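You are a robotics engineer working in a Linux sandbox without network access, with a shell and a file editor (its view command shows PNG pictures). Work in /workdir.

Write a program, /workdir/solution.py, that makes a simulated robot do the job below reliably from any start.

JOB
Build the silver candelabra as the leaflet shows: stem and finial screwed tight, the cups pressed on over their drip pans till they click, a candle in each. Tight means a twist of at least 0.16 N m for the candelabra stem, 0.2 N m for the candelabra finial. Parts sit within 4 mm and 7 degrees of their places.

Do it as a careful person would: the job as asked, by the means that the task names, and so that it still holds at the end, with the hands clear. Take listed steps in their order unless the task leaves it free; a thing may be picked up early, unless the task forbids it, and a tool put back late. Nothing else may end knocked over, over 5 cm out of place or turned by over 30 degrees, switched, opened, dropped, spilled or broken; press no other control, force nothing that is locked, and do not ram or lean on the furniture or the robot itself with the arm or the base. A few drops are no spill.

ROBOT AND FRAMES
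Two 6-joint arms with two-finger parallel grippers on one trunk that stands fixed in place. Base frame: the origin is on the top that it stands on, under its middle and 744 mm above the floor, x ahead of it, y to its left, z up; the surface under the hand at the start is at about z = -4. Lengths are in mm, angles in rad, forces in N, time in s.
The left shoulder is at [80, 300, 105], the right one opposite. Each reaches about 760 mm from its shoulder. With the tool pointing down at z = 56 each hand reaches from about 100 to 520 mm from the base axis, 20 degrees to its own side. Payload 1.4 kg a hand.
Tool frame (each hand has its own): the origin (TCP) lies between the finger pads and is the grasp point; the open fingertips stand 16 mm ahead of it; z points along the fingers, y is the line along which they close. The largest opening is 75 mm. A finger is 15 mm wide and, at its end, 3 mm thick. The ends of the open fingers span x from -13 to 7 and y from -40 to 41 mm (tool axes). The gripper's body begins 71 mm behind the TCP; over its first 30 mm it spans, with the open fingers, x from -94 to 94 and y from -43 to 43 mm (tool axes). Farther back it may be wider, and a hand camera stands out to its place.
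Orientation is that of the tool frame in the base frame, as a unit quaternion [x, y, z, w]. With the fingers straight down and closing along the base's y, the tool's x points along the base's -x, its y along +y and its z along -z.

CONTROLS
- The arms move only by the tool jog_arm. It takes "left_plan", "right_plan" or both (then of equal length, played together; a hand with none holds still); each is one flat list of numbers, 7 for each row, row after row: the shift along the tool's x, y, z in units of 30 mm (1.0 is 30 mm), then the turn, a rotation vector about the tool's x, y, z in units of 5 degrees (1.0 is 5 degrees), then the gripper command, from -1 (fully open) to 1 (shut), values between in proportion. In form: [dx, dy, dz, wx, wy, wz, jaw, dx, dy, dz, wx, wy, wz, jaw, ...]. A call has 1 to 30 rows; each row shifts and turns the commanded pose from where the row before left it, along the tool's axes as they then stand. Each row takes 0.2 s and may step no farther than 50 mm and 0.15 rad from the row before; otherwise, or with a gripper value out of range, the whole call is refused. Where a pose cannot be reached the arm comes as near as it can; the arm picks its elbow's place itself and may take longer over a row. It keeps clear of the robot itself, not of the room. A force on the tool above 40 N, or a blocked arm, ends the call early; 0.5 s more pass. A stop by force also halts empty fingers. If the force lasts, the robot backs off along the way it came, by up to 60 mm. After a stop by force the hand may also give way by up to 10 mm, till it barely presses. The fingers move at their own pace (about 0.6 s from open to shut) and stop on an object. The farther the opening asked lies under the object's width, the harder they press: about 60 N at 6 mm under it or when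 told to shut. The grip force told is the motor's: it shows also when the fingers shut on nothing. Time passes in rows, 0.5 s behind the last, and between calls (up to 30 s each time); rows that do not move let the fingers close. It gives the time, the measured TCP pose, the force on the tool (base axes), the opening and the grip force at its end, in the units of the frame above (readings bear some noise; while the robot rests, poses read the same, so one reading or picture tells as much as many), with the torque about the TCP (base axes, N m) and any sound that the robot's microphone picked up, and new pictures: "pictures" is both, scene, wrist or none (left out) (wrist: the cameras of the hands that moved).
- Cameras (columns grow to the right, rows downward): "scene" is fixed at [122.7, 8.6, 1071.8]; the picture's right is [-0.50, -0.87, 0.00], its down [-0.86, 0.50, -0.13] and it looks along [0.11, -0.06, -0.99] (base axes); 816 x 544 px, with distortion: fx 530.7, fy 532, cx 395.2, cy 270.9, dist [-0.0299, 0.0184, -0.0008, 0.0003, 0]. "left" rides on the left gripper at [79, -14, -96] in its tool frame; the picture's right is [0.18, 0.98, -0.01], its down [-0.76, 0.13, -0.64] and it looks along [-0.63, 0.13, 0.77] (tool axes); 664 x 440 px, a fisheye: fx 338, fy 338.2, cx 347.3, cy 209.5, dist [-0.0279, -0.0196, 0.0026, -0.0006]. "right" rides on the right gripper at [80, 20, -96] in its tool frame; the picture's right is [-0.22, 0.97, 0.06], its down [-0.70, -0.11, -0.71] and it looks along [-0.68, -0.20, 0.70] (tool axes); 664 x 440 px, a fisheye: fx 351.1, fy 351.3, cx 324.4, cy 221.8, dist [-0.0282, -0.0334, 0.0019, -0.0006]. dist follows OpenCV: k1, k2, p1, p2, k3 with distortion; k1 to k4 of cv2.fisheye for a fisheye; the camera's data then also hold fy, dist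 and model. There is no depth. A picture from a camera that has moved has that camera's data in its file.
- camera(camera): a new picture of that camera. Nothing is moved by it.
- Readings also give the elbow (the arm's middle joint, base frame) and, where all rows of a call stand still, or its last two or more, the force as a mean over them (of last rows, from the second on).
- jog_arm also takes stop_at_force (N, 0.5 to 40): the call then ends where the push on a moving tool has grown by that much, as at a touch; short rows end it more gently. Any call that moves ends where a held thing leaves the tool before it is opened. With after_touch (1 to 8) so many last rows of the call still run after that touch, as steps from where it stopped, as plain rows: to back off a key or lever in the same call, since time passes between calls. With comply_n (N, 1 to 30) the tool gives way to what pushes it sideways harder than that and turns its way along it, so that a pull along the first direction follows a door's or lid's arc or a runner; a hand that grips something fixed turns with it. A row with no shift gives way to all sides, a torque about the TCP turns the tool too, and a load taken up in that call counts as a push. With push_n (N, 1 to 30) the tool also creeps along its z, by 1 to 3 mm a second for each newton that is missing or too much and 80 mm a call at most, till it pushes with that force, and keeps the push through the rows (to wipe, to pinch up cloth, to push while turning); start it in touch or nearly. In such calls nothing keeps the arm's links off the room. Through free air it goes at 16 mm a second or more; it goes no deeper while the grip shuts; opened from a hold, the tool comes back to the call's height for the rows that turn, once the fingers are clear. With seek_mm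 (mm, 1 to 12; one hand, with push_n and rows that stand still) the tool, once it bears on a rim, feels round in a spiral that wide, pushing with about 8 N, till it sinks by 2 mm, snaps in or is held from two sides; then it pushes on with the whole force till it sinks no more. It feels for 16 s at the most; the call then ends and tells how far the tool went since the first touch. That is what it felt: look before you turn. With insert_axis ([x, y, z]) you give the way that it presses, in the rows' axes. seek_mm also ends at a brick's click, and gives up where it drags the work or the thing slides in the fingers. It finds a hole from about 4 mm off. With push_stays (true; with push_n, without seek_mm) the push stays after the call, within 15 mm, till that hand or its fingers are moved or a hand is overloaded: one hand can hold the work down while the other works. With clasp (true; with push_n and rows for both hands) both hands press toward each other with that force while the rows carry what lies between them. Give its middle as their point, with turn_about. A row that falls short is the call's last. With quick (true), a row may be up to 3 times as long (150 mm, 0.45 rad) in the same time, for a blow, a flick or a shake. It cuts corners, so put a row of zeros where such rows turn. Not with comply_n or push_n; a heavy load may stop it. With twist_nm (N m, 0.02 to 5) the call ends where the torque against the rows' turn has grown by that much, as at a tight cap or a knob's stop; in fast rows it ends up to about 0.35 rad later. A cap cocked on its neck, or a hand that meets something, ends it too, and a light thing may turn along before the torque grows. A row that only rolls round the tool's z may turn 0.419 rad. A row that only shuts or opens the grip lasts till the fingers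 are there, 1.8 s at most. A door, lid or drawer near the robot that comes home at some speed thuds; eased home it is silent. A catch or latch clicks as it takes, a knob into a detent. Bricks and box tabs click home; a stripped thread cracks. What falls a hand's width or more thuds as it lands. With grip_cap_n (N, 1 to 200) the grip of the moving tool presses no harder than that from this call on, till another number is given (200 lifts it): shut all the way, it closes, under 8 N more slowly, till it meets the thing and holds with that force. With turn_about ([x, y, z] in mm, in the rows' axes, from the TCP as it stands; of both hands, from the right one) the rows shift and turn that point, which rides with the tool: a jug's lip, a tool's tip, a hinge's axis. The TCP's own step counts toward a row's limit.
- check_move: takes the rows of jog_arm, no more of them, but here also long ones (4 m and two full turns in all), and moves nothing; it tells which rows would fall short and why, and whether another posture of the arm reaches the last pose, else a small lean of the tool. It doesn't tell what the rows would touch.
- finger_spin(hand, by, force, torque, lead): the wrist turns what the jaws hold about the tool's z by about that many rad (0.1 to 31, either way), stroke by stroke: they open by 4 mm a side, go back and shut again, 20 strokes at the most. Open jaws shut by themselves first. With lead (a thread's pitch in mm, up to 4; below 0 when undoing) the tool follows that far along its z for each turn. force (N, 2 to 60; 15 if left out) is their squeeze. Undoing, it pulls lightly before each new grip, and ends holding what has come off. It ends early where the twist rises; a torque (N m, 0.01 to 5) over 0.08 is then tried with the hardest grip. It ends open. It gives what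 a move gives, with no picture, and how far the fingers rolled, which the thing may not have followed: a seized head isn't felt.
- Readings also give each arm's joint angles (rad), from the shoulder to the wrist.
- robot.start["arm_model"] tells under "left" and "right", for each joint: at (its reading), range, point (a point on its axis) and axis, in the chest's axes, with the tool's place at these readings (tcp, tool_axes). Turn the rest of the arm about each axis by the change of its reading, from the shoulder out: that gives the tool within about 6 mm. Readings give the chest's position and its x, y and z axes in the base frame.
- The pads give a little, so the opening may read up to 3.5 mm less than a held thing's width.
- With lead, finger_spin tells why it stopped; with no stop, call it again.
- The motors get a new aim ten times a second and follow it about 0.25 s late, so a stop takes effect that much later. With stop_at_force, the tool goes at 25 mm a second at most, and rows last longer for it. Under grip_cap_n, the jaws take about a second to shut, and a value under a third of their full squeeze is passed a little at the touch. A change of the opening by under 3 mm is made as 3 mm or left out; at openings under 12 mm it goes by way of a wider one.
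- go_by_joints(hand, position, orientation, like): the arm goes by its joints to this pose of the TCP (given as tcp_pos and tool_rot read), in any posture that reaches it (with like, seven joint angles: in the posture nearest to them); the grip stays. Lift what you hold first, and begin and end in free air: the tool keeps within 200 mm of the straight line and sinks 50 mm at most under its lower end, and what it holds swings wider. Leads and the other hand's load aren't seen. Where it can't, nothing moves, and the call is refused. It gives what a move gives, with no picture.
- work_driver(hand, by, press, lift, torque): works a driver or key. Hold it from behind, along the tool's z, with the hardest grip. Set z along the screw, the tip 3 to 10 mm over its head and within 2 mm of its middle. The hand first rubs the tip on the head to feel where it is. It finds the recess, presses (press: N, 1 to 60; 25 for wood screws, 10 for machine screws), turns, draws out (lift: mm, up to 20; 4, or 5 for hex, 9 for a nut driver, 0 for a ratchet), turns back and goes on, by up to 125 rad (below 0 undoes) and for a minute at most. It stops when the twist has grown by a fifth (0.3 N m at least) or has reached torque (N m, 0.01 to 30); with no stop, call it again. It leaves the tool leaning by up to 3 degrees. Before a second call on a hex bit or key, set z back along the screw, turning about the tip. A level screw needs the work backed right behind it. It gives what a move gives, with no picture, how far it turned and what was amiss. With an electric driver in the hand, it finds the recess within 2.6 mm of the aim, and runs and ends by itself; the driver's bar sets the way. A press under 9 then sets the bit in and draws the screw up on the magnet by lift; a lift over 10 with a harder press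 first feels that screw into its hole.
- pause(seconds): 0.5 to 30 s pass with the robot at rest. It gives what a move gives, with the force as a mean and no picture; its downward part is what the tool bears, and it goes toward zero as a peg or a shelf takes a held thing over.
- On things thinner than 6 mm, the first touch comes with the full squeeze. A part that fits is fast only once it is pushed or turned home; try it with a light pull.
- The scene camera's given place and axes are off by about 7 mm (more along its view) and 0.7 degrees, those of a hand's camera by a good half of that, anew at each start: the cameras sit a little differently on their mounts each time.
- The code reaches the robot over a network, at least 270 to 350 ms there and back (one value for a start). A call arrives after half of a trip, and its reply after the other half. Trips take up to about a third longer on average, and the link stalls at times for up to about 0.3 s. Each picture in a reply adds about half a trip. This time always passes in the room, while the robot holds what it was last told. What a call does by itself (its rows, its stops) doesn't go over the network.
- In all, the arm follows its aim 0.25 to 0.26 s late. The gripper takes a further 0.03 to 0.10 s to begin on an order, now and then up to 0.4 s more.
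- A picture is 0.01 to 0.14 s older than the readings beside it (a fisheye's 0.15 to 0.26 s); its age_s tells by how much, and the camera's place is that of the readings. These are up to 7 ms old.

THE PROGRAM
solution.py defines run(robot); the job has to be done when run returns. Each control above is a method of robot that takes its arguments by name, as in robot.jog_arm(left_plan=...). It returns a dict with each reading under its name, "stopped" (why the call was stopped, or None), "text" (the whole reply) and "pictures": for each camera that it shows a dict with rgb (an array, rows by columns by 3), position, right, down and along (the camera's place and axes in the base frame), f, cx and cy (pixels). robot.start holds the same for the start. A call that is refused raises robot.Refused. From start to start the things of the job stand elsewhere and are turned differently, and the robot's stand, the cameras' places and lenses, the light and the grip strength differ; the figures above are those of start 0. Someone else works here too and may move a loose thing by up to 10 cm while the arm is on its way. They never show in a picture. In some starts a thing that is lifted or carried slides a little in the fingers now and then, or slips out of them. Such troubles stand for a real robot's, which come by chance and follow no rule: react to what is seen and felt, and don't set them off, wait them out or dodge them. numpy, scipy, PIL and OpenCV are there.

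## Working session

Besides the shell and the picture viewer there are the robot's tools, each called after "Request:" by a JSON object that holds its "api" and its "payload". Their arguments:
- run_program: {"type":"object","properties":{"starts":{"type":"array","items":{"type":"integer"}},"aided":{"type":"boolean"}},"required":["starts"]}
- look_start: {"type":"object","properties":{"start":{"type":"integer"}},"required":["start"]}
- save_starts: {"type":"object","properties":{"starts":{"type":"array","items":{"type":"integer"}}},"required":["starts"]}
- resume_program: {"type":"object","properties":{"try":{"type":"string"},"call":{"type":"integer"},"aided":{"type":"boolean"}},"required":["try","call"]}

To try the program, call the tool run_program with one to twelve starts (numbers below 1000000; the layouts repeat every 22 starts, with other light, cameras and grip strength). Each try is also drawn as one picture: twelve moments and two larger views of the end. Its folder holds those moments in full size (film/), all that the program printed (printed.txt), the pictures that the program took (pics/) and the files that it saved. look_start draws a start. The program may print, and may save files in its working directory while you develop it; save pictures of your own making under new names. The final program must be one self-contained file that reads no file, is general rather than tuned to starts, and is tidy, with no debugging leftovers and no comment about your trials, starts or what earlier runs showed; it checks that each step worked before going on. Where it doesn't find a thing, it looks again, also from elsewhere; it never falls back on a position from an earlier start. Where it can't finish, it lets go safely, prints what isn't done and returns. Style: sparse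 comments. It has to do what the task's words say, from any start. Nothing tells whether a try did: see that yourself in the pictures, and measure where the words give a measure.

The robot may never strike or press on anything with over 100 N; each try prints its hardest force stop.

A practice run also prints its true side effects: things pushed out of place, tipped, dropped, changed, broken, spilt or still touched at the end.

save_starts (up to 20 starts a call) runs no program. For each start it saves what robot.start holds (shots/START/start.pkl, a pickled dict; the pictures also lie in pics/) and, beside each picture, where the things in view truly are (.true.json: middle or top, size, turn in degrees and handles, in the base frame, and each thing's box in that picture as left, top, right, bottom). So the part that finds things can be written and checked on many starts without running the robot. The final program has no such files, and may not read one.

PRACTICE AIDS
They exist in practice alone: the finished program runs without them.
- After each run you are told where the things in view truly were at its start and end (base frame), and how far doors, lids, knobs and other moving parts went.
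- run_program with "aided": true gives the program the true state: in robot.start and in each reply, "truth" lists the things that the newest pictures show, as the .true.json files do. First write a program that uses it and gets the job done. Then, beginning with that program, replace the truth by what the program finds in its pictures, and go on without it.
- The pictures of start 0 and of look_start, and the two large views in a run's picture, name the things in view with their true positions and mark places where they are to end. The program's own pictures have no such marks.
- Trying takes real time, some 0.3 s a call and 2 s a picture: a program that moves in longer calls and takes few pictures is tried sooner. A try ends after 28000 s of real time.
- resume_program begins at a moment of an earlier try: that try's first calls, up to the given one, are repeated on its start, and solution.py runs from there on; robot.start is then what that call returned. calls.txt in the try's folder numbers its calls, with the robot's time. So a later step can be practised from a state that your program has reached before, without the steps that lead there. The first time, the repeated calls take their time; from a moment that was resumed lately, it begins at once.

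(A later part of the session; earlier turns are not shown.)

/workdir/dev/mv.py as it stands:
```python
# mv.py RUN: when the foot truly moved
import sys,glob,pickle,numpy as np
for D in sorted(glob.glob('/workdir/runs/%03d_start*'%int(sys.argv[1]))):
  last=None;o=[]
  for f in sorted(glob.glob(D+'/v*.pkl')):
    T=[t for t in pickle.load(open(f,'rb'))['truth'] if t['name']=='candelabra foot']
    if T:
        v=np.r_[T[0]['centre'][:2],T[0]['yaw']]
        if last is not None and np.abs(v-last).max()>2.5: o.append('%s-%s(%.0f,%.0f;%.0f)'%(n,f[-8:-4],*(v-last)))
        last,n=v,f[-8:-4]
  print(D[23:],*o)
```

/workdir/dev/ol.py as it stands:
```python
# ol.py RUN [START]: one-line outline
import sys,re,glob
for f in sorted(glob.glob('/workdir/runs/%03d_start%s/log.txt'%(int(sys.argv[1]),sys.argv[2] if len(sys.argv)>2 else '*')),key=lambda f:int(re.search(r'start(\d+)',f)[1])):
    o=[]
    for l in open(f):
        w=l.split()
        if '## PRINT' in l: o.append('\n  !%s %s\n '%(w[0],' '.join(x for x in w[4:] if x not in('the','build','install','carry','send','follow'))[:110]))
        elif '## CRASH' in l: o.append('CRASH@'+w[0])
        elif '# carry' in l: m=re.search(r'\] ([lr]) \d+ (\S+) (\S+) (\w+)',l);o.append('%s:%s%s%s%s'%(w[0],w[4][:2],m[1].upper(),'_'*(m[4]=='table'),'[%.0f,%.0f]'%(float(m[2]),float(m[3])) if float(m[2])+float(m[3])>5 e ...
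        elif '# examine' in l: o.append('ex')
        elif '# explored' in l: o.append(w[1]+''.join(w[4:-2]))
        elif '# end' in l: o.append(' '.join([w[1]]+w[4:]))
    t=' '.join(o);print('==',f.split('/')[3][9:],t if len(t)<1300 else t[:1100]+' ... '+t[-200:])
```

Request:
{"api": "run_program", "payload": {"starts": [66,69,73,78,81,82,85,86], "aided": true}}

```text
start 66: the program ran to its end; ended at 3157 s after 1345 calls; force stops 0; side effects: none; picture: runs/035_start66/film.png
truly, at the start (base frame, mm): candelabra foot middle [420.0, -33.0, 19.0], turned -105.0 degrees; candelabra hub middle [129.0, -17.0, 7.0], turned -159.0 degrees; candelabra arm middle [308.0, 127.0, 9.0], turned 5.0 degrees; drip pan middle [222.0, -205.0, 17.0], turned 53.0 degrees; red candle middle [224.0, -328.0, 51.0], turned 178.0 degrees; candelabra arm middle [220.0, 199.0, 11.0], turned -106.0 degrees; drip pan middle [302.0, -203.0, 17.0], turned 6.0 degrees; red candle middle [307.0, -355.0, 51.0], turned -177.0 degrees; candelabra arm middle [297.0, 265.0, 15.0], turned -109.0 degrees; drip pan middle [382.0, -200.0, 17.0], turned -7.0 degrees; red candle middle [387.0, -352.0, 51.0], turned 108.0 degrees; candelabra arm middle [617.0, 263.0, 5.0], turned -153.0 degrees; drip pan middle [462.0, -197.0, 17.0], turned 87.0 degrees; red candle middle [467.0, -349.0, 51.0], turned -44.0 degrees; candelabra stem middle [441.0, 84.0, 11.0], turned -153.0 degrees; candelabra finial middle [156.0, 282.0, 9.0], turned 59.0 degrees
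truly, at the end (base frame, mm): candelabra foot middle [454.0, 36.0, 19.0], turned -108.0 degrees; candelabra hub middle [454.0, 36.0, 126.0], turned 118.0 degrees; candelabra arm middle [483.0, -18.0, 145.0], turned -62.0 degrees; drip pan middle [539.0, 81.0, 163.0], turned 174.0 degrees; red candle middle [542.0, 83.0, 226.0], turned -118.0 degrees; candelabra arm middle [425.0, 90.0, 145.0], turned 118.0 degrees; drip pan middle [409.0, 121.0, 163.0], turned 1.0 degrees; red candle middle [366.0, -11.0, 226.0], turned -178.0 degrees; candelabra arm middle [508.0, 65.0, 145.0], turned 28.0 degrees; drip pan middle [500.0, -49.0, 163.0], turned 35.0 degrees; red candle middle [407.0, 124.0, 226.0], turned 121.0 degrees; candelabra arm middle [400.0, 7.0, 145.0], turned -152.0 degrees; drip pan middle [369.0, -10.0, 163.0], turned 137.0 degrees; red candle middle [501.0, -52.0, 226.0], turned 42.0 degrees; candelabra stem middle [454.0, 36.0, 89.0], turned 69.0 degrees; candelabra finial middle [454.0, 36.0, 171.0], turned 98.0 degrees
The candelabra is built.

start 69: the program ran to its end; ended at 3482 s after 1468 calls; force stops 0; side effects: none; picture: runs/035_start69/film.png
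truly, at the start (base frame, mm): candelabra foot middle [268.0, -2.0, 22.0], turned 109.0 degrees; candelabra hub middle [216.0, 180.0, 16.0], turned -72.0 degrees; candelabra arm middle [243.0, 272.0, 13.0], turned -15.0 degrees; drip pan middle [183.0, -246.0, 20.0], turned 85.0 degrees; red candle middle [183.0, -398.0, 53.0], turned 148.0 degrees; candelabra arm middle [570.0, 180.0, 11.0], turned 75.0 degrees; drip pan middle [263.0, -246.0, 20.0], turned -118.0 degrees; red candle middle [263.0, -398.0, 53.0], turned -168.0 degrees; candelabra arm middle [504.0, 21.0, 7.0], turned 115.0 degrees; drip pan middle [343.0, -246.0, 20.0], turned -125.0 degrees; red candle middle [343.0, -398.0, 53.0], turned -35.0 degrees; candelabra arm middle [436.0, 183.0, 15.0], turned -176.0 degrees; drip pan middle [423.0, -246.0, 20.0], turned 137.0 degrees; red candle middle [423.0, -398.0, 53.0], turned -166.0 degrees; candelabra stem middle [604.0, 303.0, 15.0], turned 36.0 degrees; candelabra finial middle [465.0, -110.0, 12.0], turned 3.0 degrees
truly, at the end (base frame, mm): candelabra foot middle [414.0, -92.0, 22.0], turned 93.0 degrees; candelabra hub middle [413.0, -92.0, 128.0], turned -165.0 degrees; candelabra arm middle [428.0, -151.0, 148.0], turned -75.0 degrees; drip pan middle [320.0, -117.0, 166.0], turned 150.0 degrees; red candle middle [387.0, 5.0, 228.0], turned 93.0 degrees; candelabra arm middle [354.0, -107.0, 148.0], turned -165.0 degrees; drip pan middle [438.0, -185.0, 166.0], turned -175.0 degrees; red candle middle [316.0, -117.0, 228.0], turned -169.0 degrees; candelabra arm middle [397.0, -33.0, 148.0], turned 105.0 degrees; drip pan middle [388.0, 1.0, 166.0], turned -127.0 degrees; red candle middle [509.0, -67.0, 228.0], turned 1.0 degrees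; candelabra arm middle [472.0, -77.0, 148.0], turned 15.0 degrees; drip pan middle [507.0, -68.0, 166.0], turned 89.0 degrees; red candle middle [438.0, -189.0, 228.0], turned -168.0 degrees; candelabra stem middle [414.0, -92.0, 92.0], turned -69.0 degrees; candelabra finial middle [414.0, -92.0, 173.0], turned 120.0 degrees
The candelabra is built.

start 73: the program ran to its end; ended at 3367 s after 1355 calls; force stops 0; side effects: none; picture: runs/035_start73/film.png
truly, at the start (base frame, mm): candelabra foot middle [317.0, -166.0, 19.0], turned -176.0 degrees; candelabra hub middle [175.0, -256.0, 6.0], turned 71.0 degrees; candelabra arm middle [117.0, -82.0, 4.0], turned 17.0 degrees; drip pan middle [277.0, -399.0, 17.0], turned 3.0 degrees; red candle middle [286.0, -550.0, 50.0], turned 17.0 degrees; candelabra arm middle [487.0, -66.0, 7.0], turned -69.0 degrees; drip pan middle [357.0, -394.0, 17.0], turned 61.0 degrees; red candle middle [366.0, -545.0, 50.0], turned -158.0 degrees; candelabra arm middle [198.0, 150.0, 9.0], turned -81.0 degrees; drip pan middle [437.0, -389.0, 17.0], turned -86.0 degrees; red candle middle [446.0, -540.0, 50.0], turned 91.0 degrees; candelabra arm middle [500.0, 206.0, 12.0], turned -55.0 degrees; drip pan middle [517.0, -384.0, 17.0], turned -158.0 degrees; red candle middle [526.0, -535.0, 50.0], turned -28.0 degrees; candelabra stem middle [329.0, -14.0, 17.0], turned -88.0 degrees; candelabra finial middle [158.0, -20.0, 9.0], turned 177.0 degrees
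truly, at the end (base frame, mm): candelabra foot middle [394.0, -245.0, 19.0], turned 174.0 degrees; candelabra hub middle [393.0, -245.0, 125.0], turned 59.0 degrees; candelabra arm middle [424.0, -193.0, 145.0], turned 59.0 degrees; drip pan middle [442.0, -162.0, 163.0], turned -32.0 degrees; red candle middle [286.0, -550.0, 50.0], turned 17.0 degrees; candelabra arm middle [341.0, -214.0, 145.0], turned 149.0 degrees; drip pan middle [476.0, -295.0, 163.0], turned 47.0 degrees; red candle middle [366.0, -545.0, 50.0], turned -158.0 degrees; candelabra arm middle [362.0, -298.0, 145.0], turned -121.0 degrees; drip pan middle [310.0, -196.0, 163.0], turned -95.0 degrees; red candle middle [446.0, -540.0, 50.0], turned 91.0 degrees; candelabra arm middle [445.0, -277.0, 145.0], turned -31.0 degrees; drip pan middle [343.0, -328.0, 163.0], turned -49.0 degrees; red candle middle [526.0, -535.0, 50.0], turned -28.0 degrees; candelabra stem middle [394.0, -245.0, 89.0], turned 146.0 degrees; candelabra finial middle [394.0, -245.0, 170.0], turned 128.0 degrees
Stopped, as no hand can move the cup. Not done: 4 candle, 1 cup.

start 78: the program ran to its end; ended at 2822 s after 1179 calls; force stops 0; side effects: none; picture: runs/035_start78/film.png
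truly, at the start (base frame, mm): candelabra foot middle [358.0, -257.0, 15.0], turned 29.0 degrees; candelabra hub middle [380.0, -75.0, 10.0], turned -75.0 degrees; candelabra arm middle [203.0, 191.0, 3.0], turned 179.0 degrees; drip pan middle [296.0, -445.0, 13.0], turned 82.0 degrees; red candle middle [313.0, -597.0, 46.0], turned 33.0 degrees; candelabra arm middle [249.0, -93.0, 5.0], turned -163.0 degrees; drip pan middle [376.0, -437.0, 13.0], turned 150.0 degrees; red candle middle [392.0, -588.0, 46.0], turned 76.0 degrees; candelabra arm middle [293.0, -42.0, 10.0], turned 159.0 degrees; drip pan middle [455.0, -428.0, 13.0], turned 74.0 degrees; red candle middle [472.0, -579.0, 46.0], turned 111.0 degrees; candelabra arm middle [321.0, 50.0, 9.0], turned 114.0 degrees; drip pan middle [535.0, -419.0, 13.0], turned 149.0 degrees; red candle middle [551.0, -570.0, 46.0], turned 80.0 degrees; candelabra stem middle [383.0, 30.0, 15.0], turned 115.0 degrees; candelabra finial middle [110.0, 41.0, 5.0], turned -154.0 degrees
truly, at the end (base frame, mm): candelabra foot middle [459.0, -274.0, 15.0], turned 12.0 degrees; candelabra hub middle [459.0, -274.0, 121.0], turned -172.0 degrees; candelabra arm middle [519.0, -266.0, 141.0], turned 8.0 degrees; drip pan middle [471.0, -370.0, 159.0], turned 108.0 degrees; red candle middle [313.0, -596.0, 46.0], turned 33.0 degrees; candelabra arm middle [450.0, -213.0, 141.0], turned 98.0 degrees; drip pan middle [446.0, -178.0, 159.0], turned -106.0 degrees; red candle middle [392.0, -588.0, 46.0], turned 76.0 degrees; candelabra arm middle [398.0, -282.0, 141.0], turned -172.0 degrees; drip pan middle [554.0, -260.0, 159.0], turned 15.0 degrees; red candle middle [472.0, -579.0, 46.0], turned 111.0 degrees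; candelabra arm middle [466.0, -334.0, 141.0], turned -82.0 degrees; drip pan middle [362.0, -287.0, 159.0], turned 89.0 degrees; red candle middle [551.0, -570.0, 46.0], turned 80.0 degrees; candelabra stem middle [459.0, -274.0, 85.0], turned 96.0 degrees; candelabra finial middle [459.0, -274.0, 166.0], turned 113.0 degrees
Stopped, as no hand can move the cup. Not done: 4 candle, 2 cup.

start 81: the program ran to its end; ended at 2182 s after 849 calls; force stops 0; side effects: none; picture: runs/035_start81/film.png
truly, at the start (base frame, mm): candelabra foot middle [368.0, -191.0, 16.0], turned 140.0 degrees; candelabra hub middle [402.0, -33.0, 7.0], turned 164.0 degrees; candelabra arm middle [235.0, 160.0, 12.0], turned -179.0 degrees; drip pan middle [252.0, -373.0, 14.0], turned -154.0 degrees; red candle middle [261.0, -524.0, 47.0], turned 39.0 degrees; candelabra arm middle [212.0, 21.0, 8.0], turned 107.0 degrees; drip pan middle [331.0, -368.0, 14.0], turned -71.0 degrees; red candle middle [341.0, -520.0, 47.0], turned -55.0 degrees; candelabra arm middle [439.0, 167.0, 11.0], turned -166.0 degrees; drip pan middle [411.0, -363.0, 14.0], turned 77.0 degrees; red candle middle [421.0, -515.0, 47.0], turned 122.0 degrees; candelabra arm middle [435.0, 207.0, 32.0], turned 6.0 degrees; drip pan middle [491.0, -358.0, 14.0], turned -155.0 degrees; red candle middle [496.0, -482.0, 47.0], turned 102.0 degrees; candelabra stem middle [88.0, 89.0, 7.0], turned -174.0 degrees; candelabra finial middle [561.0, 121.0, 6.0], turned 57.0 degrees
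truly, at the end (base frame, mm): candelabra foot middle [455.0, -213.0, 16.0], turned 119.0 degrees; candelabra hub middle [455.0, -213.0, 122.0], turned 100.0 degrees; candelabra arm middle [293.0, -106.0, 1.0], turned 157.0 degrees; drip pan middle [252.0, -373.0, 14.0], turned -154.0 degrees; red candle middle [261.0, -524.0, 47.0], turned 39.0 degrees; candelabra arm middle [515.0, -202.0, 142.0], turned 10.0 degrees; drip pan middle [331.0, -368.0, 14.0], turned -71.0 degrees; red candle middle [341.0, -520.0, 47.0], turned -55.0 degrees; candelabra arm middle [424.0, 132.0, 11.0], turned -171.0 degrees; drip pan middle [411.0, -363.0, 14.0], turned 77.0 degrees; red candle middle [421.0, -515.0, 47.0], turned 122.0 degrees; candelabra arm middle [425.0, 173.0, 34.0], turned -1.0 degrees; drip pan middle [491.0, -358.0, 14.0], turned -155.0 degrees; red candle middle [496.0, -482.0, 47.0], turned 102.0 degrees; candelabra stem middle [455.0, -213.0, 86.0], turned -112.0 degrees; candelabra finial middle [455.0, -213.0, 167.0], turned 174.0 degrees

start 82: the program ran to its end; ended at 3563 s after 1510 calls; force stops 0; side effects: none; picture: runs/035_start82/film.png
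truly, at the start (base frame, mm): candelabra foot middle [359.0, -339.0, 15.0], turned -63.0 degrees; candelabra hub middle [315.0, -124.0, 10.0], turned 63.0 degrees; candelabra arm middle [150.0, -180.0, 0.0], turned -94.0 degrees; drip pan middle [152.0, -456.0, 13.0], turned 73.0 degrees; red candle middle [138.0, -607.0, 46.0], turned 46.0 degrees; candelabra arm middle [113.0, -45.0, 0.0], turned -37.0 degrees; drip pan middle [231.0, -463.0, 13.0], turned -128.0 degrees; red candle middle [218.0, -614.0, 46.0], turned -167.0 degrees; candelabra arm middle [488.0, -126.0, 8.0], turned 156.0 degrees; drip pan middle [311.0, -470.0, 13.0], turned 106.0 degrees; red candle middle [298.0, -621.0, 46.0], turned -4.0 degrees; candelabra arm middle [432.0, -246.0, 0.0], turned -28.0 degrees; drip pan middle [391.0, -477.0, 13.0], turned -5.0 degrees; red candle middle [371.0, -600.0, 46.0], turned -116.0 degrees; candelabra stem middle [238.0, -235.0, 6.0], turned -167.0 degrees; candelabra finial middle [324.0, -31.0, 13.0], turned -95.0 degrees
truly, at the end (base frame, mm): candelabra foot middle [377.0, -286.0, 15.0], turned -92.0 degrees; candelabra hub middle [376.0, -286.0, 121.0], turned 57.0 degrees; candelabra arm middle [428.0, -319.0, 141.0], turned -33.0 degrees; drip pan middle [324.0, -368.0, 159.0], turned 156.0 degrees; red candle middle [291.0, -234.0, 221.0], turned 44.0 degrees; candelabra arm middle [343.0, -338.0, 141.0], turned -123.0 degrees; drip pan middle [457.0, -338.0, 159.0], turned -115.0 degrees; red candle middle [430.0, -202.0, 221.0], turned -172.0 degrees; candelabra arm middle [325.0, -254.0, 141.0], turned 147.0 degrees; drip pan middle [294.0, -235.0, 159.0], turned 139.0 degrees; red candle middle [460.0, -340.0, 221.0], turned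 110.0 degrees; candelabra arm middle [409.0, -235.0, 141.0], turned 57.0 degrees; drip pan middle [428.0, -205.0, 159.0], turned -53.0 degrees; red candle middle [322.0, -370.0, 221.0], turned -134.0 degrees; candelabra stem middle [377.0, -286.0, 85.0], turned 85.0 degrees; candelabra finial middle [377.0, -286.0, 166.0], turned -176.0 degrees
The candelabra is built.

start 85: the program ran to its end; ended at 3107 s after 1310 calls; force stops 0; side effects: none; picture: runs/035_start85/film.png
truly, at the start (base frame, mm): candelabra foot middle [345.0, -202.0, 16.0], turned 124.0 degrees; candelabra hub middle [281.0, 221.0, 11.0], turned 166.0 degrees; candelabra arm middle [122.0, 20.0, 1.0], turned -16.0 degrees; drip pan middle [155.0, -426.0, 14.0], turned -164.0 degrees; red candle middle [142.0, -578.0, 47.0], turned 27.0 degrees; candelabra arm middle [243.0, 43.0, 9.0], turned 177.0 degrees; drip pan middle [235.0, -433.0, 14.0], turned -118.0 degrees; red candle middle [222.0, -584.0, 47.0], turned 77.0 degrees; candelabra arm middle [465.0, -17.0, 11.0], turned -87.0 degrees; drip pan middle [315.0, -440.0, 14.0], turned -153.0 degrees; red candle middle [302.0, -591.0, 47.0], turned 20.0 degrees; candelabra arm middle [216.0, -86.0, 4.0], turned -105.0 degrees; drip pan middle [394.0, -447.0, 14.0], turned 88.0 degrees; red candle middle [381.0, -598.0, 47.0], turned 114.0 degrees; candelabra stem middle [526.0, 81.0, 14.0], turned 20.0 degrees; candelabra finial middle [490.0, 150.0, 5.0], turned 79.0 degrees
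truly, at the end (base frame, mm): candelabra foot middle [374.0, -262.0, 16.0], turned 112.0 degrees; candelabra hub middle [374.0, -262.0, 122.0], turned 147.0 degrees; candelabra arm middle [340.0, -313.0, 142.0], turned -123.0 degrees; drip pan middle [321.0, -343.0, 160.0], turned -77.0 degrees; red candle middle [289.0, -209.0, 222.0], turned 56.0 degrees; candelabra arm middle [425.0, -295.0, 142.0], turned -33.0 degrees; drip pan middle [427.0, -181.0, 160.0], turned -179.0 degrees; red candle middle [457.0, -317.0, 222.0], turned 77.0 degrees; candelabra arm middle [407.0, -211.0, 142.0], turned 57.0 degrees; drip pan middle [292.0, -210.0, 160.0], turned -144.0 degrees; red candle middle [318.0, -345.0, 222.0], turned -17.0 degrees; candelabra arm middle [322.0, -229.0, 142.0], turned 147.0 degrees; drip pan middle [455.0, -315.0, 160.0], turned 53.0 degrees; red candle middle [428.0, -178.0, 222.0], turned 103.0 degrees; candelabra stem middle [374.0, -262.0, 86.0], turned 151.0 degrees; candelabra finial middle [374.0, -262.0, 167.0], turned -141.0 degrees
The candelabra is built.

start 86: the program ran to its end; ended at 2979 s after 1261 calls; force stops 0; side effects: none; picture: runs/035_start86/film.png
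truly, at the start (base frame, mm): candelabra foot middle [259.0, -392.0, 15.0], turned -93.0 degrees; candelabra hub middle [163.0, -239.0, 2.0], turned 27.0 degrees; candelabra arm middle [554.0, -644.0, 11.0], turned -166.0 degrees; drip pan middle [497.0, -143.0, 13.0], turned 104.0 degrees; red candle middle [461.0, 5.0, 46.0], turned 109.0 degrees; candelabra arm middle [548.0, -276.0, 0.0], turned 102.0 degrees; drip pan middle [419.0, -162.0, 13.0], turned 75.0 degrees; red candle middle [383.0, -14.0, 46.0], turned 59.0 degrees; candelabra arm middle [569.0, -35.0, 0.0], turned 90.0 degrees; drip pan middle [342.0, -181.0, 13.0], turned -36.0 degrees; red candle middle [306.0, -33.0, 46.0], turned 63.0 degrees; candelabra arm middle [675.0, -641.0, 7.0], turned -15.0 degrees; drip pan middle [264.0, -200.0, 13.0], turned -78.0 degrees; red candle middle [228.0, -52.0, 46.0], turned 64.0 degrees; candelabra stem middle [490.0, -343.0, 5.0], turned 161.0 degrees; candelabra finial middle [332.0, -507.0, 5.0], turned -153.0 degrees
truly, at the end (base frame, mm): candelabra foot middle [503.0, -345.0, 15.0], turned -118.0 degrees; candelabra hub middle [502.0, -345.0, 121.0], turned 151.0 degrees; candelabra arm middle [588.0, -643.0, 9.0], turned -150.0 degrees; drip pan middle [497.0, -143.0, 13.0], turned 104.0 degrees; red candle middle [461.0, 5.0, 46.0], turned 109.0 degrees; candelabra arm middle [532.0, -292.0, 141.0], turned 61.0 degrees; drip pan middle [419.0, -162.0, 13.0], turned 75.0 degrees; red candle middle [383.0, -14.0, 46.0], turned 59.0 degrees; candelabra arm middle [555.0, -375.0, 141.0], turned -29.0 degrees; drip pan middle [342.0, -181.0, 13.0], turned -36.0 degrees; red candle middle [306.0, -33.0, 46.0], turned 63.0 degrees; candelabra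 arm middle [676.0, -666.0, 4.0], turned -81.0 degrees; drip pan middle [264.0, -200.0, 13.0], turned -78.0 degrees; red candle middle [228.0, -52.0, 46.0], turned 64.0 degrees; candelabra stem middle [503.0, -345.0, 85.0], turned 73.0 degrees; candelabra finial middle [503.0, -345.0, 166.0], turned 162.0 degrees
```

```bash
cd /workdir && cp -r src /tmp/src_035 && python3 dev/ol.py 035 66 | cut -c1-170 | head -90; python3 dev/mv.py 035 | cut -c1-200 | head -60
```

```text
== 66 t229{} 103:stL 353:huR ex 406:fiL_ 422:fiL 575:arL 609:arR 650:arL_ 686:arR 
  !698 arm is gone insert reach move check_hold
  724:arR ex 773:arL_ 791:arR 823:paR 866:paL 904:paL 938:paR 971:cuR 1013:cuR 1052:cuL 1092:cuR_ 1111:cuR 1151:caR 1184:caR 1222:caL 
  !1233 candle sits badly in fingers insert check_hold
  1255:caR 1292:caL 
  !1343 The candelabra is built.
  t3157 real 4541 busy 3964 cpu 373 mem 366
66 0206-0223(-1,68;1) 0256-0271(-1,-63;0) 0305-0323(38,63;1) 0337-0353(-2,1;-4)
69 0222-0239(50,-47;-1) 0254-0270(0,2;-3) 0273-0289(64,15;-3) 0339-0354(31,-56;-1) 0366-0386(0,-1;-3)
73 0183-0241(-4,-2;355) 0247-0264(67,-15;-2) 0298-0314(16,-62;3) 0330-0346(-2,0;-4)
78 0262-0319(-6,-3;-8) 0325-0343(61,37;-3) 0356-0372(-2,0;-5) 0375-0390(47,-50;1)
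81 0159-0216(-6,-2;-9) 0222-0239(60,38;-4) 0251-0267(-3,-1;-5) 0273-0292(37,-55;-1)
82 0136-0193(-12,-2;-14) 0214-0229(40,60;-6) 0243-0259(-2,0;-3) 0262-0277(-2,-67;2) 0291-0307(-2,-2;-4) 0310-0325(-3,66;-2) 0339-0355(-1,-1;-4)
85 0179-0235(-2,-1;-4) 0241-0260(27,-62;-9) 0295-0312(6,70;7) 0324-0340(-1,-3;-5) 0346-0365(0,-63;0)
86 0153-0377(0,3;-1) 0380-0400(112,26;-12) 0414-0431(-2,1;-3) 0434-0450(66,17;-2) 0459-0475(-1,0;-3) 0475-0480(22,-1;-8) 0498-0501(-6,-7;8) 0510-0524(55,10;0) 0538-0554(-2,-2;-4)
```

```bash
cd /workdir && python3 dev/ol.py 035 | cut -c1-260 | tail -n +8; cat dev/ol.py; grep '#' runs/035_start66/log.txt | head -24 | cut -c1-160
```

```text
== 69 t225{} 103:stL_ 121:stR 317:fiR_ 
  !379 right arm stopped: row 1 (row 1: arm can't take that pose from this posture; short by 0.0 mm and 0.052 rad) sc
  416:huL 457:fiR 601:arL 638:arL 671:arL_ 703:arL_ 737:arR 774:arL 
  !787 arm is gone insert reach move check_hold
  811:arR 860:paR 892:paR 925:paR 960:paR 992:cuR 1034:cuR 1071:cuR_ 1087:cuL ex 
  !1139 cup is gone examine
  ex 1162:caR_ 1178:cuR_ 
  !1182 right arm stopped: row 7 (row 7: arm would meet robot's body; short by 6.0 mm and 0.0 rad) pick take_hold
  1200:cuR_[5,0] 
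  !1204 right arm stopped: row 4 (row 4: arm would meet robot's body; short by 4.0 mm and 0.017 rad) pick take_hold
  1222:cuR_[7,0] 
  !1226 right arm stopped: row 4 (row 4: arm would meet robot's body; short by 6.0 mm and 0.035 rad) pick take_hold
  1242:cuR_[6,1] 1275:cuL 1317:caR 1351:caL 1385:caR 1421:caR 
  !1466 The candelabra is built.
  t3482 real 5102 busy 4258 cpu 576 mem 377
== 73 t328{} ex 146:stR 346:huR_ 362:huR 394:fiR 534:arL[2,3] 
  !543 arm is gone pick check_hold
  564:arL 612:arL_ ex 659:arL_ 687:arR ex 733:arR 768:arR[1,5] 805:paR 839:paR 
  !850 pan is gone insert reach move check_hold
  874:paR 909:paR 941:paR[3,2] ex 987:cuR ex 
  !1039 cup is gone examine
  ex 
  !1063 cup is gone examine
  ex 1087:cuL 
  !1099 cup is gone pick take_hold
  1224:cuR_ 1241:cuL ex 1297:cuR_ 1316:cuR 1352:cuL[inf,inf] 
  !1352 Stopped, as no hand can move cup. Not done: 4 candle, 1 cup.
  t3367 real 4649 busy 3872 cpu 550 mem 378
== 78 t500{'cup':1} 209:stL_ 226:stR 416:huR 449:fiR_ 468:fiR 604:arL 644:arR 
  !656 arm is gone insert reach move check_hold
  682:arL_ 698:arR 734:arR_ 766:arR 815:arR_ 845:arL 895:paR 928:paR 961:paR 1000:paR ex 1046:cuR ex 
  !1092 cup is gone examine
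  1101:cuR_ 
  !1110 cup is gone pick take_hold
  1122:cuR_ 1140:cuR 1176:cuL[inf,inf] 
  !1176 Stopped, as no hand can move cup. Not done: 4 candle, 2 cup.
  t2821 real 3845 busy 3249 cpu 432 mem 393
== 81 t233{} 103:stR_ 119:stR 321:huR ex 367:fiL_ 383:fiR 519:arL ex 571:arR[10,3] 
  !592 arm sticks pick
  607:arR[10,3] 
  !625 arm sticks pick
  640:arL_ 672:arR[9,3] 
  !691 arm sticks pick
  708:arR[10,3] 
  !728 arm sticks pick
  745:arR[9,3] 
  !758 arm is gone pick take_hold
  ex 780:arR[5,3] 
  !801 arm sticks pick
  816:arR[6,3] 
  !834 arm sticks pick
  t2182 real 2735 busy 2165 cpu 322 mem 371
== 82 t223{} 103:stR 193:arR_ 355:huR 386:fiR 523:arL 556:arR_ 577:arR_ 594:arL_ 615:arL_[7,4] 647:arL_[4,1] 
  !650 arm is gone pick take_hold
  662:arR 
  !670 arm is gone pick check_hold
  686:arL_ 717:arR 750:arR 785:arR[2,4] 
  !830 arm sits badly in fingers insert check_hold
  856:arR[3,4] 
  !901 arm sits badly in fingers insert check_hold
  926:arR[3,3] 965:paR 997:paR 1035:paR 1084:paR ex 1128:cuR 1165:cuR ex 1214:cuR_ 1233:cuL ex 1286:cuR_ 1305:cuR ex 1350:caR 1381:caR 1411:caR ex 1462:caR 
  !1508 The candelabra is built.
  t3563 real 5130 busy 4442 cpu 472 mem 379
== 85 t227{} ex 114:stL_ 135:stR 394:huR ex 441:fiL_[10,0] 459:fiR 598:arL[2,4] 639:arR 676:arR_ 706:arL 739:arR 791:paR 826:paR 859:paR 892:paR 925:cuR_ 945:cuL 985:cuR_ 1005:cuL 1051:cuR_ 1071:cuR 1113:cuR_ 1131:cuR 1171:caR 1197:caR 1228:caR 1260:caR 
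  !1308 The candelabra is built.
  t3107 real 4642 busy 3996 cpu 408 mem 374
== 86 t299{} 121:stR 475:arR_ 
  !498 stem is gone shift_foot drag take_hold
  ex 563:huR_ 582:huR ex 628:fiR 761:arR 793:arR_ 814:arR_ 840:arR ex 884:arR_[33,8] 
  !894 arm is gone pick take_hold
  ex 916:arR_[14,11] 
  !926 arm is gone pick take_hold
  ex 1111:arR_[16,1] 
  !1121 arm is gone pick take_hold
  ex 1153:arR_[16,11] 
  !1163 arm is gone pick take_hold
  ex 1193:arR_[20,1] 
  !1203 arm is gone pick take_hold
  ex 1229:arR_[8,0] 
  !1239 arm is gone pick take_hold
  t2979 real 3689 busy 3030 cpu 441 mem 373
# ol.py RUN [START]: one-line outline
import sys,re,glob
for f in sorted(glob.glob('/workdir/runs/%03d_start%s/log.txt'%(int(sys.argv[1]),sys.argv[2] if len(sys.argv)>2 else '*')),key=lambda f:int(re.search(r'start(\d+)',f)[1])):
    o=[]
    for l in open(f):
        w=l.split()
        if '## PRINT' in l: o.append('\n  !%s %s\n '%(w[0],' '.join(x for x in w[4:] if x not in('the','build','install','carry','send','follow'))[:110]))
        elif '## CRASH' in l: o.append('CRASH@'+w[0])
        elif '# carry' in l: m=re.search(r'\] ([lr]) \d+ (\S+) (\S+) (\w+)',l);o.append('%s:%s%s%s%s'%(w[0],w[4][:2],m[1].upper(),'_'*(m[4]=='table'),'[%.0f,%.0f]'%(float(m[2]),float(m[3])) if float(m[2])+float(m[3])>5 else ''))
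        elif '# examine' in l: o.append('ex')
        elif '# explored' in l: o.append(w[1]+''.join(w[4:-2]))
        elif '# end' in l: o.append(' '.join([w[1]]+w[4:]))
    t=' '.join(o);print('==',f.split('/')[3][9:],t if len(t)<1300 else t[:1100]+' ... '+t[-200:])
103 t229 # explored {} table -1.7
103 t229 # carry stem [442.  86.  13.] l 7 0.4 0.9 seat [422. -32.  32.] lean 53
136 t323 # seated stem [-0.   0.   5.4] 0.0 False
200 t527 # seated stem [0.  0.  0.3] 0.0 True
200 t527 # drag [421.7  38.3  21.3]
253 t653 # seated stem [0. 0. 0.] 0.0 True
253 t653 # drag [419.7 -34.9  22.1]
299 t763 # seated stem [-0.  0.  0.] 0.0 True
299 t763 # drag [454.3  33.2  21.9]
353 t881 # seated stem [0. 0. 0.] 0.0 True
353 t881 # carry hub [131. -16.   9.] r 6 2.0 0.2 seat [455.  35. 117.] lean 35
394 t961 # seated hub [0. 0. 0.] 0.0 False
394 t961 # examine finial [157.3 283.5  10.4] 1.03
406 t993 # carry finial [158. 284.  11.] l 44 3.3 0.0 table [343. -25.  10.] lean 72
422 t1026 # carry finial [312. -34.  11.] l 12 0.4 0.8 seat [455.  35. 139.] lean 66
456 t1089 # seated finial [ 0.  -0.   7.5] 0.0 False
575 t1417 # seated finial [ 0.  -0.   0.8] 0.0 True
575 t1417 # carry arm [298. 265.  19.] l 670 0.3 0.8 seat [474.  45. 139.] lean 74
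609 t1502 # seated arm [-0.8 -0.   0. ] 2.2 False
609 t1502 # carry arm [220. 199.  15.] r 169 0.5 1.3 seat [447.  55. 139.] lean 95
650 t1593 # seated arm [-0.8 -0.   0. ] 2.2 False
650 t1593 # carry arm [310. 127.  12.] l 1515 2.5 0.0 table [361. -99.  54.] lean 135
686 t1685 # carry arm [323. -75.   6.] r 107 0.5 0.7 seat [465.  18. 139.] lean 71
698 t1720 ## PRINT the arm is gone build install carry insert reach move follow send send check_hold
```

```bash
cd /workdir && cat dev/lib.py && cat src/50_room.py
```

```text
import sys,pickle,time,glob,os
for f in sorted(glob.glob('/workdir/src/*.py')): exec(compile(open(f).read(),f,'exec'))
np.set_printoptions(precision=2,suppress=True,linewidth=170)
_h=open('/workdir/dev/hook.py').read();exec(_h[_h.index('def overlay'):_h.index('class Spy')])
def paste(rows,out='/tmp/m.png'):
    R=[np.hstack([np.pad(i,((0,max(j.shape[0] for j in r)-i.shape[0]),(0,0),(0,0))) for i in r]) for r in rows if r]
    cv2.imwrite(out,np.vstack([np.pad(i,((0,0),(0,max(j.shape[1] for j in R)-i.shape[1]),(0,0))) for i in R]))
def sends(run):
    o=[];f=open(sorted(glob.glob(f'/workdir/runs/{run}*/sends.pkl'))[0],'rb')
    while f.peek(1): o.append(pickle.load(f))
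    return o
def loadview(path):
    d=pickle.load(open(path,'rb'));p=dict(d['pic']);p['rgb']=cv2.imdecode(p['rgb'],1)[...,::-1];v=View(p);v.d=d
    if d.get('tool') is not None:
        v.pose=d['tool']@d['mount'];v.clutter=hand_bodies(d['tool'],d['opening'])
        if 'q2' in d:
            o=Chain([h for h in SIDE if h!=d['arm']][0]);v.clutter+=hand_bodies(o.forward(d['q2']),d['o2'])+[(Balls(*arm_balls(o,d['q2'])),np.eye(4))]
    return v
def V(run,n): return loadview(glob.glob('/workdir/runs/%03d*/v%04d.pkl'%(run,n))[0])
def survey(s):
    S=pickle.load(open(f'/workdir/shots/{s}/start.pkl','rb'))
    class Rb: start=S
    H=Hands(Rb());Vs=[];T={}
    for f in sorted(glob.glob(f'/workdir/runs/02[34]_start{s}/v*.pkl')):
        v=loadview(f);v.arm=[a for a in H.arms if a.name==v.d['arm']][0];v.joints=[v.d['q'],v.d['q2']];v.openings=[v.d['opening'],v.d['o2']];Vs.append(v)
        v.clutter=robot_in(v)
        for t in v.d['truth']: T[(t['name'],tuple(np.round(np.array(t['centre'])/1)))]=t
    return H,Vs,list(T.values())
def calibrated(s):
    H,Vs,T=survey(s);z,P,A=pickle.load(open(f'/workdir/dev/cal/{s}.pkl','rb'));H.room.table=z
    for v,p in zip(Vs,P): v.pose=p
    for a,d in zip(H.arms,A): a.offset,a.flex,a.mount,a.root=d
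    for v in Vs: v.joints=[v.joints[0]+v.arm.offset,v.joints[1]+v.arm.other.offset];v.clutter=robot_in(v)
    return H,Vs,T
NAME={'foot':'candelabra foot','stem':'candelabra stem','hub':'candelabra hub','finial':'candelabra finial','arm':'candelabra arm','pan':'drip pan','cup':'candle cup','candle':'red candle'}
DEBUG=[]
exec(_h[_h.index('def restore'):_h.index('_send=Arm.send')])
def CP(run,start,n): return restore(None,glob.glob('/workdir/runs/%03d_start%d*/s%04d.pkl'%(run,start,n))[0])


# ---------------------------------------------------------------- keeping clear

def finger_points():
    points = []
    for z in (16, 11, 5, -2, -9, -16, -24, -33, -43, -54):
        edge = np.interp(-z, [-16, -5, 2, 15, 30, 40, 47], [-6, -13, -18, -32, -50, -70, -94])
        for x in np.linspace(edge, 7.5, int((7.5 - edge) / (9.5 - 0.2 * z)) + 2):
            points += [(x, 0, z), (x, min(8.6 - 0.35 * z, 26), z)]
    return np.array(points)


def beads(a, b, count, radius):
    return columns(np.linspace(a, b, count), [radius])


FINGER_POINTS = finger_points()
STAND = np.vstack([beads((60, y - 80, 30), (60, y + 80, 30), 5, 45) for y in (-300, 300)] + [(-20, 0, 60, 70)])
PARKED = np.array([-0.7, -0.35, 1.8, 0.95, np.pi / 2, 0])


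def arm_balls(arm, q):
    """Centres and radii of balls that cover the arm, the hand and its camera."""
    camera = (88, 17 * arm.side, -106)
    by_link = ([beads((0, -16, z), (0, 16, z), 2, 31) for z in np.linspace(0, 264, 8)],
               [beads((50, 0, 55), (245, 0, 60), 6, 36)],
               [beads((50, 0, -74), (78, 0, -74), 2, 35), beads((40, 0, -25), (40, 0, -25), 1, 30)],
               [beads((-44, 0, -95), (-44, 0, -175), 4, 32), beads(camera, camera, 1, 20),
                beads((0, 0, -110), camera, 5, 9)] + [beads((-84, y, -74), (-3, y, -74), 5, 12) for y in (-33, 0, 33)])
    by_link = [np.vstack(balls) for balls in by_link]
    return (np.concatenate([apply(T, balls[:, :3]) for T, balls in zip(arm.links(q), by_link)], -2),
            np.concatenate([balls[:, 3] for balls in by_link]))


def elbow_room(arm, Q, opening, now=False):
    """How far the arm is from where the robot stops it for its own sake, in units of 8 mm."""
    def body(arm, Q, opening):
        corners = FINGER_CORNERS[[1, 5, 7]] + np.broadcast_to(opening, len(Q))[:, None, None] * [0, 0.5, 0]
        corners = np.hstack([corners, corners[:, :2].mean(1, keepdims=True)])
        balls, radii = arm_balls(arm, Q)
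        return np.hstack([balls, apply(arm.forward(Q), np.hstack([corners, corners * [1, -1, 1]]))]), np.r_[radii, [6] * 8]

    other, least = arm.other, np.inf
    postures = np.array([other.joints(), *other.next_postures] if now else [PARKED])
    (mine, radii), theirs = body(arm, Q, opening), body(other, postures, other.opening if now else 14)[0].reshape(-1, 3)
    wide = np.tile(radii + np.where(np.arange(len(radii)) < 22, 26, 10), len(postures))
    for centres, radius, start in ((theirs, wide, 8), (mine[:, :14], radii[:14] + 7, 22), (STAND[:, :3], STAND[:, 3], 16)):
        A, B = mine[:, start:], np.swapaxes(centres, -1, -2)
        squares = (A * A).sum(-1, keepdims=True) - 2 * A @ B + (B * B).sum(-2, keepdims=True)
        least = np.minimum(least, ((np.sqrt(np.abs(squares)) - radius).min(-1) - radii[start:]).min(-1))
    return least / 8


def robot_in(view):
    """The robot's own bodies as they stood for that view."""
    arm, other = view.arm, view.arm.other
    balls, radii = arm_balls(arm, view.joints[0])
    return [*hand_bodies(view.pose @ inv(arm.mount), view.openings[0]), (Balls(balls[:14], radii[:14]), np.eye(4)),
            *hand_bodies(other.forward(view.joints[1]), view.openings[1]),
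            (Balls(*arm_balls(other, view.joints[1])), np.eye(4))]


class Room:
    """The table, the parts on it, and all else as a map of heights."""
    CELL, CORNER, SIZE = 8.0, np.array([-120.0, -920.0]), (124, 214)

    def __init__(self, arms):
        self.arms, self.parts, self.fixtures, self.rng = arms, [], [Part("mast", np.eye(4))], np.random.default_rng(1)
        ahead = table_grid(self.CELL, 0)[..., 0]
        self.set_map(0.0, np.where(ahead > 540, 300, 112) * (ahead > 60))

    def set_map(self, table, heights):
        self.table, self.heights = table, heights
        solid = (np.arange(48) + 0.5) * self.CELL < heights[..., None]
        solid[0, 0, 0] = True
        self.gap = np.float32(ndimage.distance_transform_edt(~solid) - 0.5 * ndimage.distance_transform_edt(solid)) * self.CELL

    @contextlib.contextmanager
    def imagining(self, parts):
        real, self.parts = self.parts, parts
        try:
            yield
        finally:
            self.parts = real

    def cells(self, P):
        at = ((P - [*self.CORNER, self.table]) / self.CELL).astype(int)
        return tuple(np.moveaxis(np.clip(at, 0, np.array(self.gap.shape) - 1), -1, 0))

    def distance(self, P, reach, parts):
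        """Distance from points to the nearest thing; beyond their reach it may be too large."""
        d = np.minimum(self.gap[self.cells(P)], P[..., 2] - self.table)
        bottom = P[..., 2] - reach
        at = np.nonzero(bottom < max((p.top for p in parts), default=0))
        order = np.argsort(bottom[at])
        at = tuple(a[order] for a in at)
        X, bottom, reach, least = P[at], bottom[at], np.broadcast_to(reach, d.shape)[at], d[at]
        for part in parts:
            offset = X[:np.searchsorted(bottom, part.top)] - part.centre
            near = np.nonzero(offset[:, 0] ** 2 + offset[:, 1] ** 2 < (part.breadth + reach[:len(offset)]) ** 2)[0]
            if len(near):
                least[near] = np.minimum(least[near], part.shape.distance((X[near] - part.pose[:3, 3]) @ part.pose[:3, :3]))
        d[at] = least
        return d

    def clearance(self, arm, Q, opening, parts=None, now=False):
        """Room around the arm in each posture, in units of what is needed; under 0 it touches.

        Unless it is for now, the hand is empty and the other arm parked."""
        parts = [p for p in self.parts if p is not arm.part] if parts is None else parts
        tool = arm.forward(Q)
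        finger = FINGER_POINTS + np.broadcast_to(opening, len(Q))[:, None, None] * [0, 0.5, 0]
        balls, radii = arm_balls(arm, Q)
        points = [balls[:, 8:], apply(tool, finger), apply(tool, finger * [1, -1, 1])]
        need = [np.where(radii[8:] > 30, 10, 6), *[1 + 0.06 * norm(FINGER_POINTS - 16 * UP)] * 2]
        if now and arm.part is not None:
            points.append(apply(tool @ arm.hold, arm.part.shape.sparse[::3]))
            need.append(np.full(points[-1].shape[1], 6))
        P, need = np.concatenate(points, 1), np.concatenate(need)
        size = np.r_[radii[8:], np.zeros(len(need) - len(radii[8:]))]
        d = self.distance(P, size + 5 * need, parts + self.fixtures)
        return np.minimum(((d - size) / need).min(1), elbow_room(arm, Q, opening, now))

    def route(self, arm, goal, tried=0):
        """Corners of a joint path to the goal."""
        start, rng = arm.joints(), np.random.default_rng(tried)
        if play(goal) < 0:
            raise Failed("the goal is out of reach")
        opening = max(arm.opening, arm.jaw)
        ends = self.clearance(arm, np.array([start, goal]), opening, now=True)

        def shortfall(corners):
            Q = np.vstack([np.linspace(a, b, int(np.abs((a - b) * [2, 2, 2, 1, 1, 1]).max() / 0.08) + 2)
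                           for a, b in zip(corners, corners[1:])])
            wanted = np.minimum(ends[0] + 8 * norm(Q - start), ends[1] + 8 * norm(Q - goal)) - 0.5
            folded = outreach(Q).min() < min(25, *outreach(Q[[0, -1]])) - 8
            return np.max(np.minimum(wanted, 3) - self.clearance(arm, Q, opening, now=True)) + 9 * folded

        best = (shortfall([start, goal]) if not tried else np.inf, [start, goal])
        for attempt in range(150):
            if best[0] <= attempt / 100:
                break
            shares = np.array([[0.5]] if attempt % 2 else [[0.15], [0.85]])
            vias = start + shares * (goal - start)
            vias += min(1, 0.2 + attempt / 40) * (rng.normal(0, 0.35, vias.shape) + [0, -0.5, -0.15, 0, 0, 0])
            vias = np.clip(vias, np.maximum(LOW + 0.1, [-9, -0.6, 0.5, -9, -9, -9]), HIGH - 0.1)
            corners = [start, *vias, goal]
            if np.abs(arm.inverse(arm.forward(vias)) - vias).max() < 1e-3:
                best = min(best, (shortfall(corners), corners), key=first)
        if best[0] > 2.7:
            raise Failed("there is no clear way")
        return np.array(best[1])

    def viewpoints(self, arm, focus, rate, near=165, far=340, now=True):
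        """Clear postures whose camera has the focus in view, best first, and their costs."""
        count = 5000
        Q = self.rng.uniform([-0.8, 0.2, 1.5, -0.3, 0.6, -1.8], [0.8, 0.2, 1.5, 2.2, 2.54, 1.8], (count, 6))
        Q[:, 0] += arm.side * heading(focus - arm.base)
        R = (arm.forward(Q) @ arm.mount)[:, :3, :3]
        ray = unit(self.rng.uniform([-0.45, -0.42, 1], [0.45, -0.15, 1], (count, 3)))
        eyes = focus - (R @ ray[..., None])[..., 0] * self.rng.uniform(near, far, (count, 1))
        Q = arm.inverse(frame(R, eyes) @ inv(arm.mount))
        Q, eyes = Q[strain(Q) < 5], eyes[strain(Q) < 5]
        cost = rate(eyes) + strain(Q) + 0.1 * norm(Q - arm.joints())
        best = np.argsort(cost)[:300]
        Q, eyes, cost = Q[best], eyes[best], cost[best]
        room = self.clearance(arm, Q, arm.opening, now=now) if len(Q) else cost
        cost = cost + 0.3 * np.maximum(5 - room, 0)
        best = np.argsort(np.where(room > 2.9, cost, np.inf))[:(room > 2.9).sum()]
        return Q[best], eyes[best], cost[best]


# ---------------------------------------------------------------- choosing holds

BACK, HOPELESS = frame(p=(0, 0, -45)), 40
HAND_CORNERS = np.array([(7.5, 0, 16), (-6, 0, 16), (-94, 26, -47), (7.5, 36, -66), (-76, 0, -180), (105, 15, -95)])


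def strain(q, margin=0.0):
    """The cost of postures near the joints' ends or stretched out."""
    stretched = np.maximum(0.62 - q[..., 2], 0) / 0.2 + np.maximum(np.abs(q[..., 4] - np.pi / 2) - 0.9, 0) / 0.3
    cramped = np.maximum(0.25 + margin - play(q), 0) / (0.25 - margin)
    folded = np.maximum(60 - outreach(q), 0) / 25
    return np.where((play(q) > 0.04) & (folded < 1.5), cramped ** 2 + stretched ** 2 + folded ** 2, np.inf)


def crowding(clearance):
    return np.maximum(2.5 - clearance, 0) ** 2 / 3 + 8 * np.maximum(0.3 - clearance, 0)


def lowest(tool, opening):
    """The height of the hand's lowest corner."""
    x, y, z, height = np.moveaxis(tool[..., 2, :], -1, 0)
    return height + (np.stack([x, -abs(y), z], -1) @ HAND_CORNERS.T).min(-1) - abs(y) * opening / 2


def hold_costs(room, arm, part, pose, lift, wanted=slice(None), holds=None, roughly=False, margin=0.0):
    """What it costs this arm to have the part at that pose in each grasp, and to come and go."""
    grasps = GRASPS[part.kind]
    opening, itself = np.array([0 if arm.part is None else arm.opening + 12]), []
    if holds is None:
        holds, opening, itself = grasps.poses[wanted], grasps.opening[wanted], [Part(part.kind, pose)]
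    tool = pose @ holds
    height = lowest(tool, opening[:, None]) - room.table
    at = (tool[..., 2, 2] < 0.2) & (height > -3)
    Q, cost = np.zeros((3, *at.shape, 6)), np.full(at.shape, np.inf)
    Q[:, at] = arm.inverse(np.stack([tool[at], tool[at] @ BACK, shifted(tool[at], lift)]))
    cost[at] = strain(Q[:, at], margin).max(0) + (tool[at][:, 2, 1] / 0.4) ** 2 * (0.6 < tilt(pose) < 2.5)
    if roughly:
        return cost + crowding(height)
    others = [p for p in room.parts if p is not part and norm(p.centre - pose[:3, 3]) < 450]
    for q, parts in ((Q[0], others + itself), (Q[1], others), (Q[2], others)):
        places = np.argwhere(cost < HOPELESS)
        for start in range(0, len(places), 100):
            at = tuple(places[start:start + 100].T)
            cost[at] += crowding(room.clearance(arm, q[at], opening[at[0]], parts) - 7 * margin)
    return np.where(cost < HOPELESS, cost, np.inf)


def lift_for(part):
    """How far a part goes straight up before it is free."""
    return 35 if tilt(part.pose) < 0.5 and (part.kind in ("arm", "candle") or part.centre[2] > 70) else 14
```

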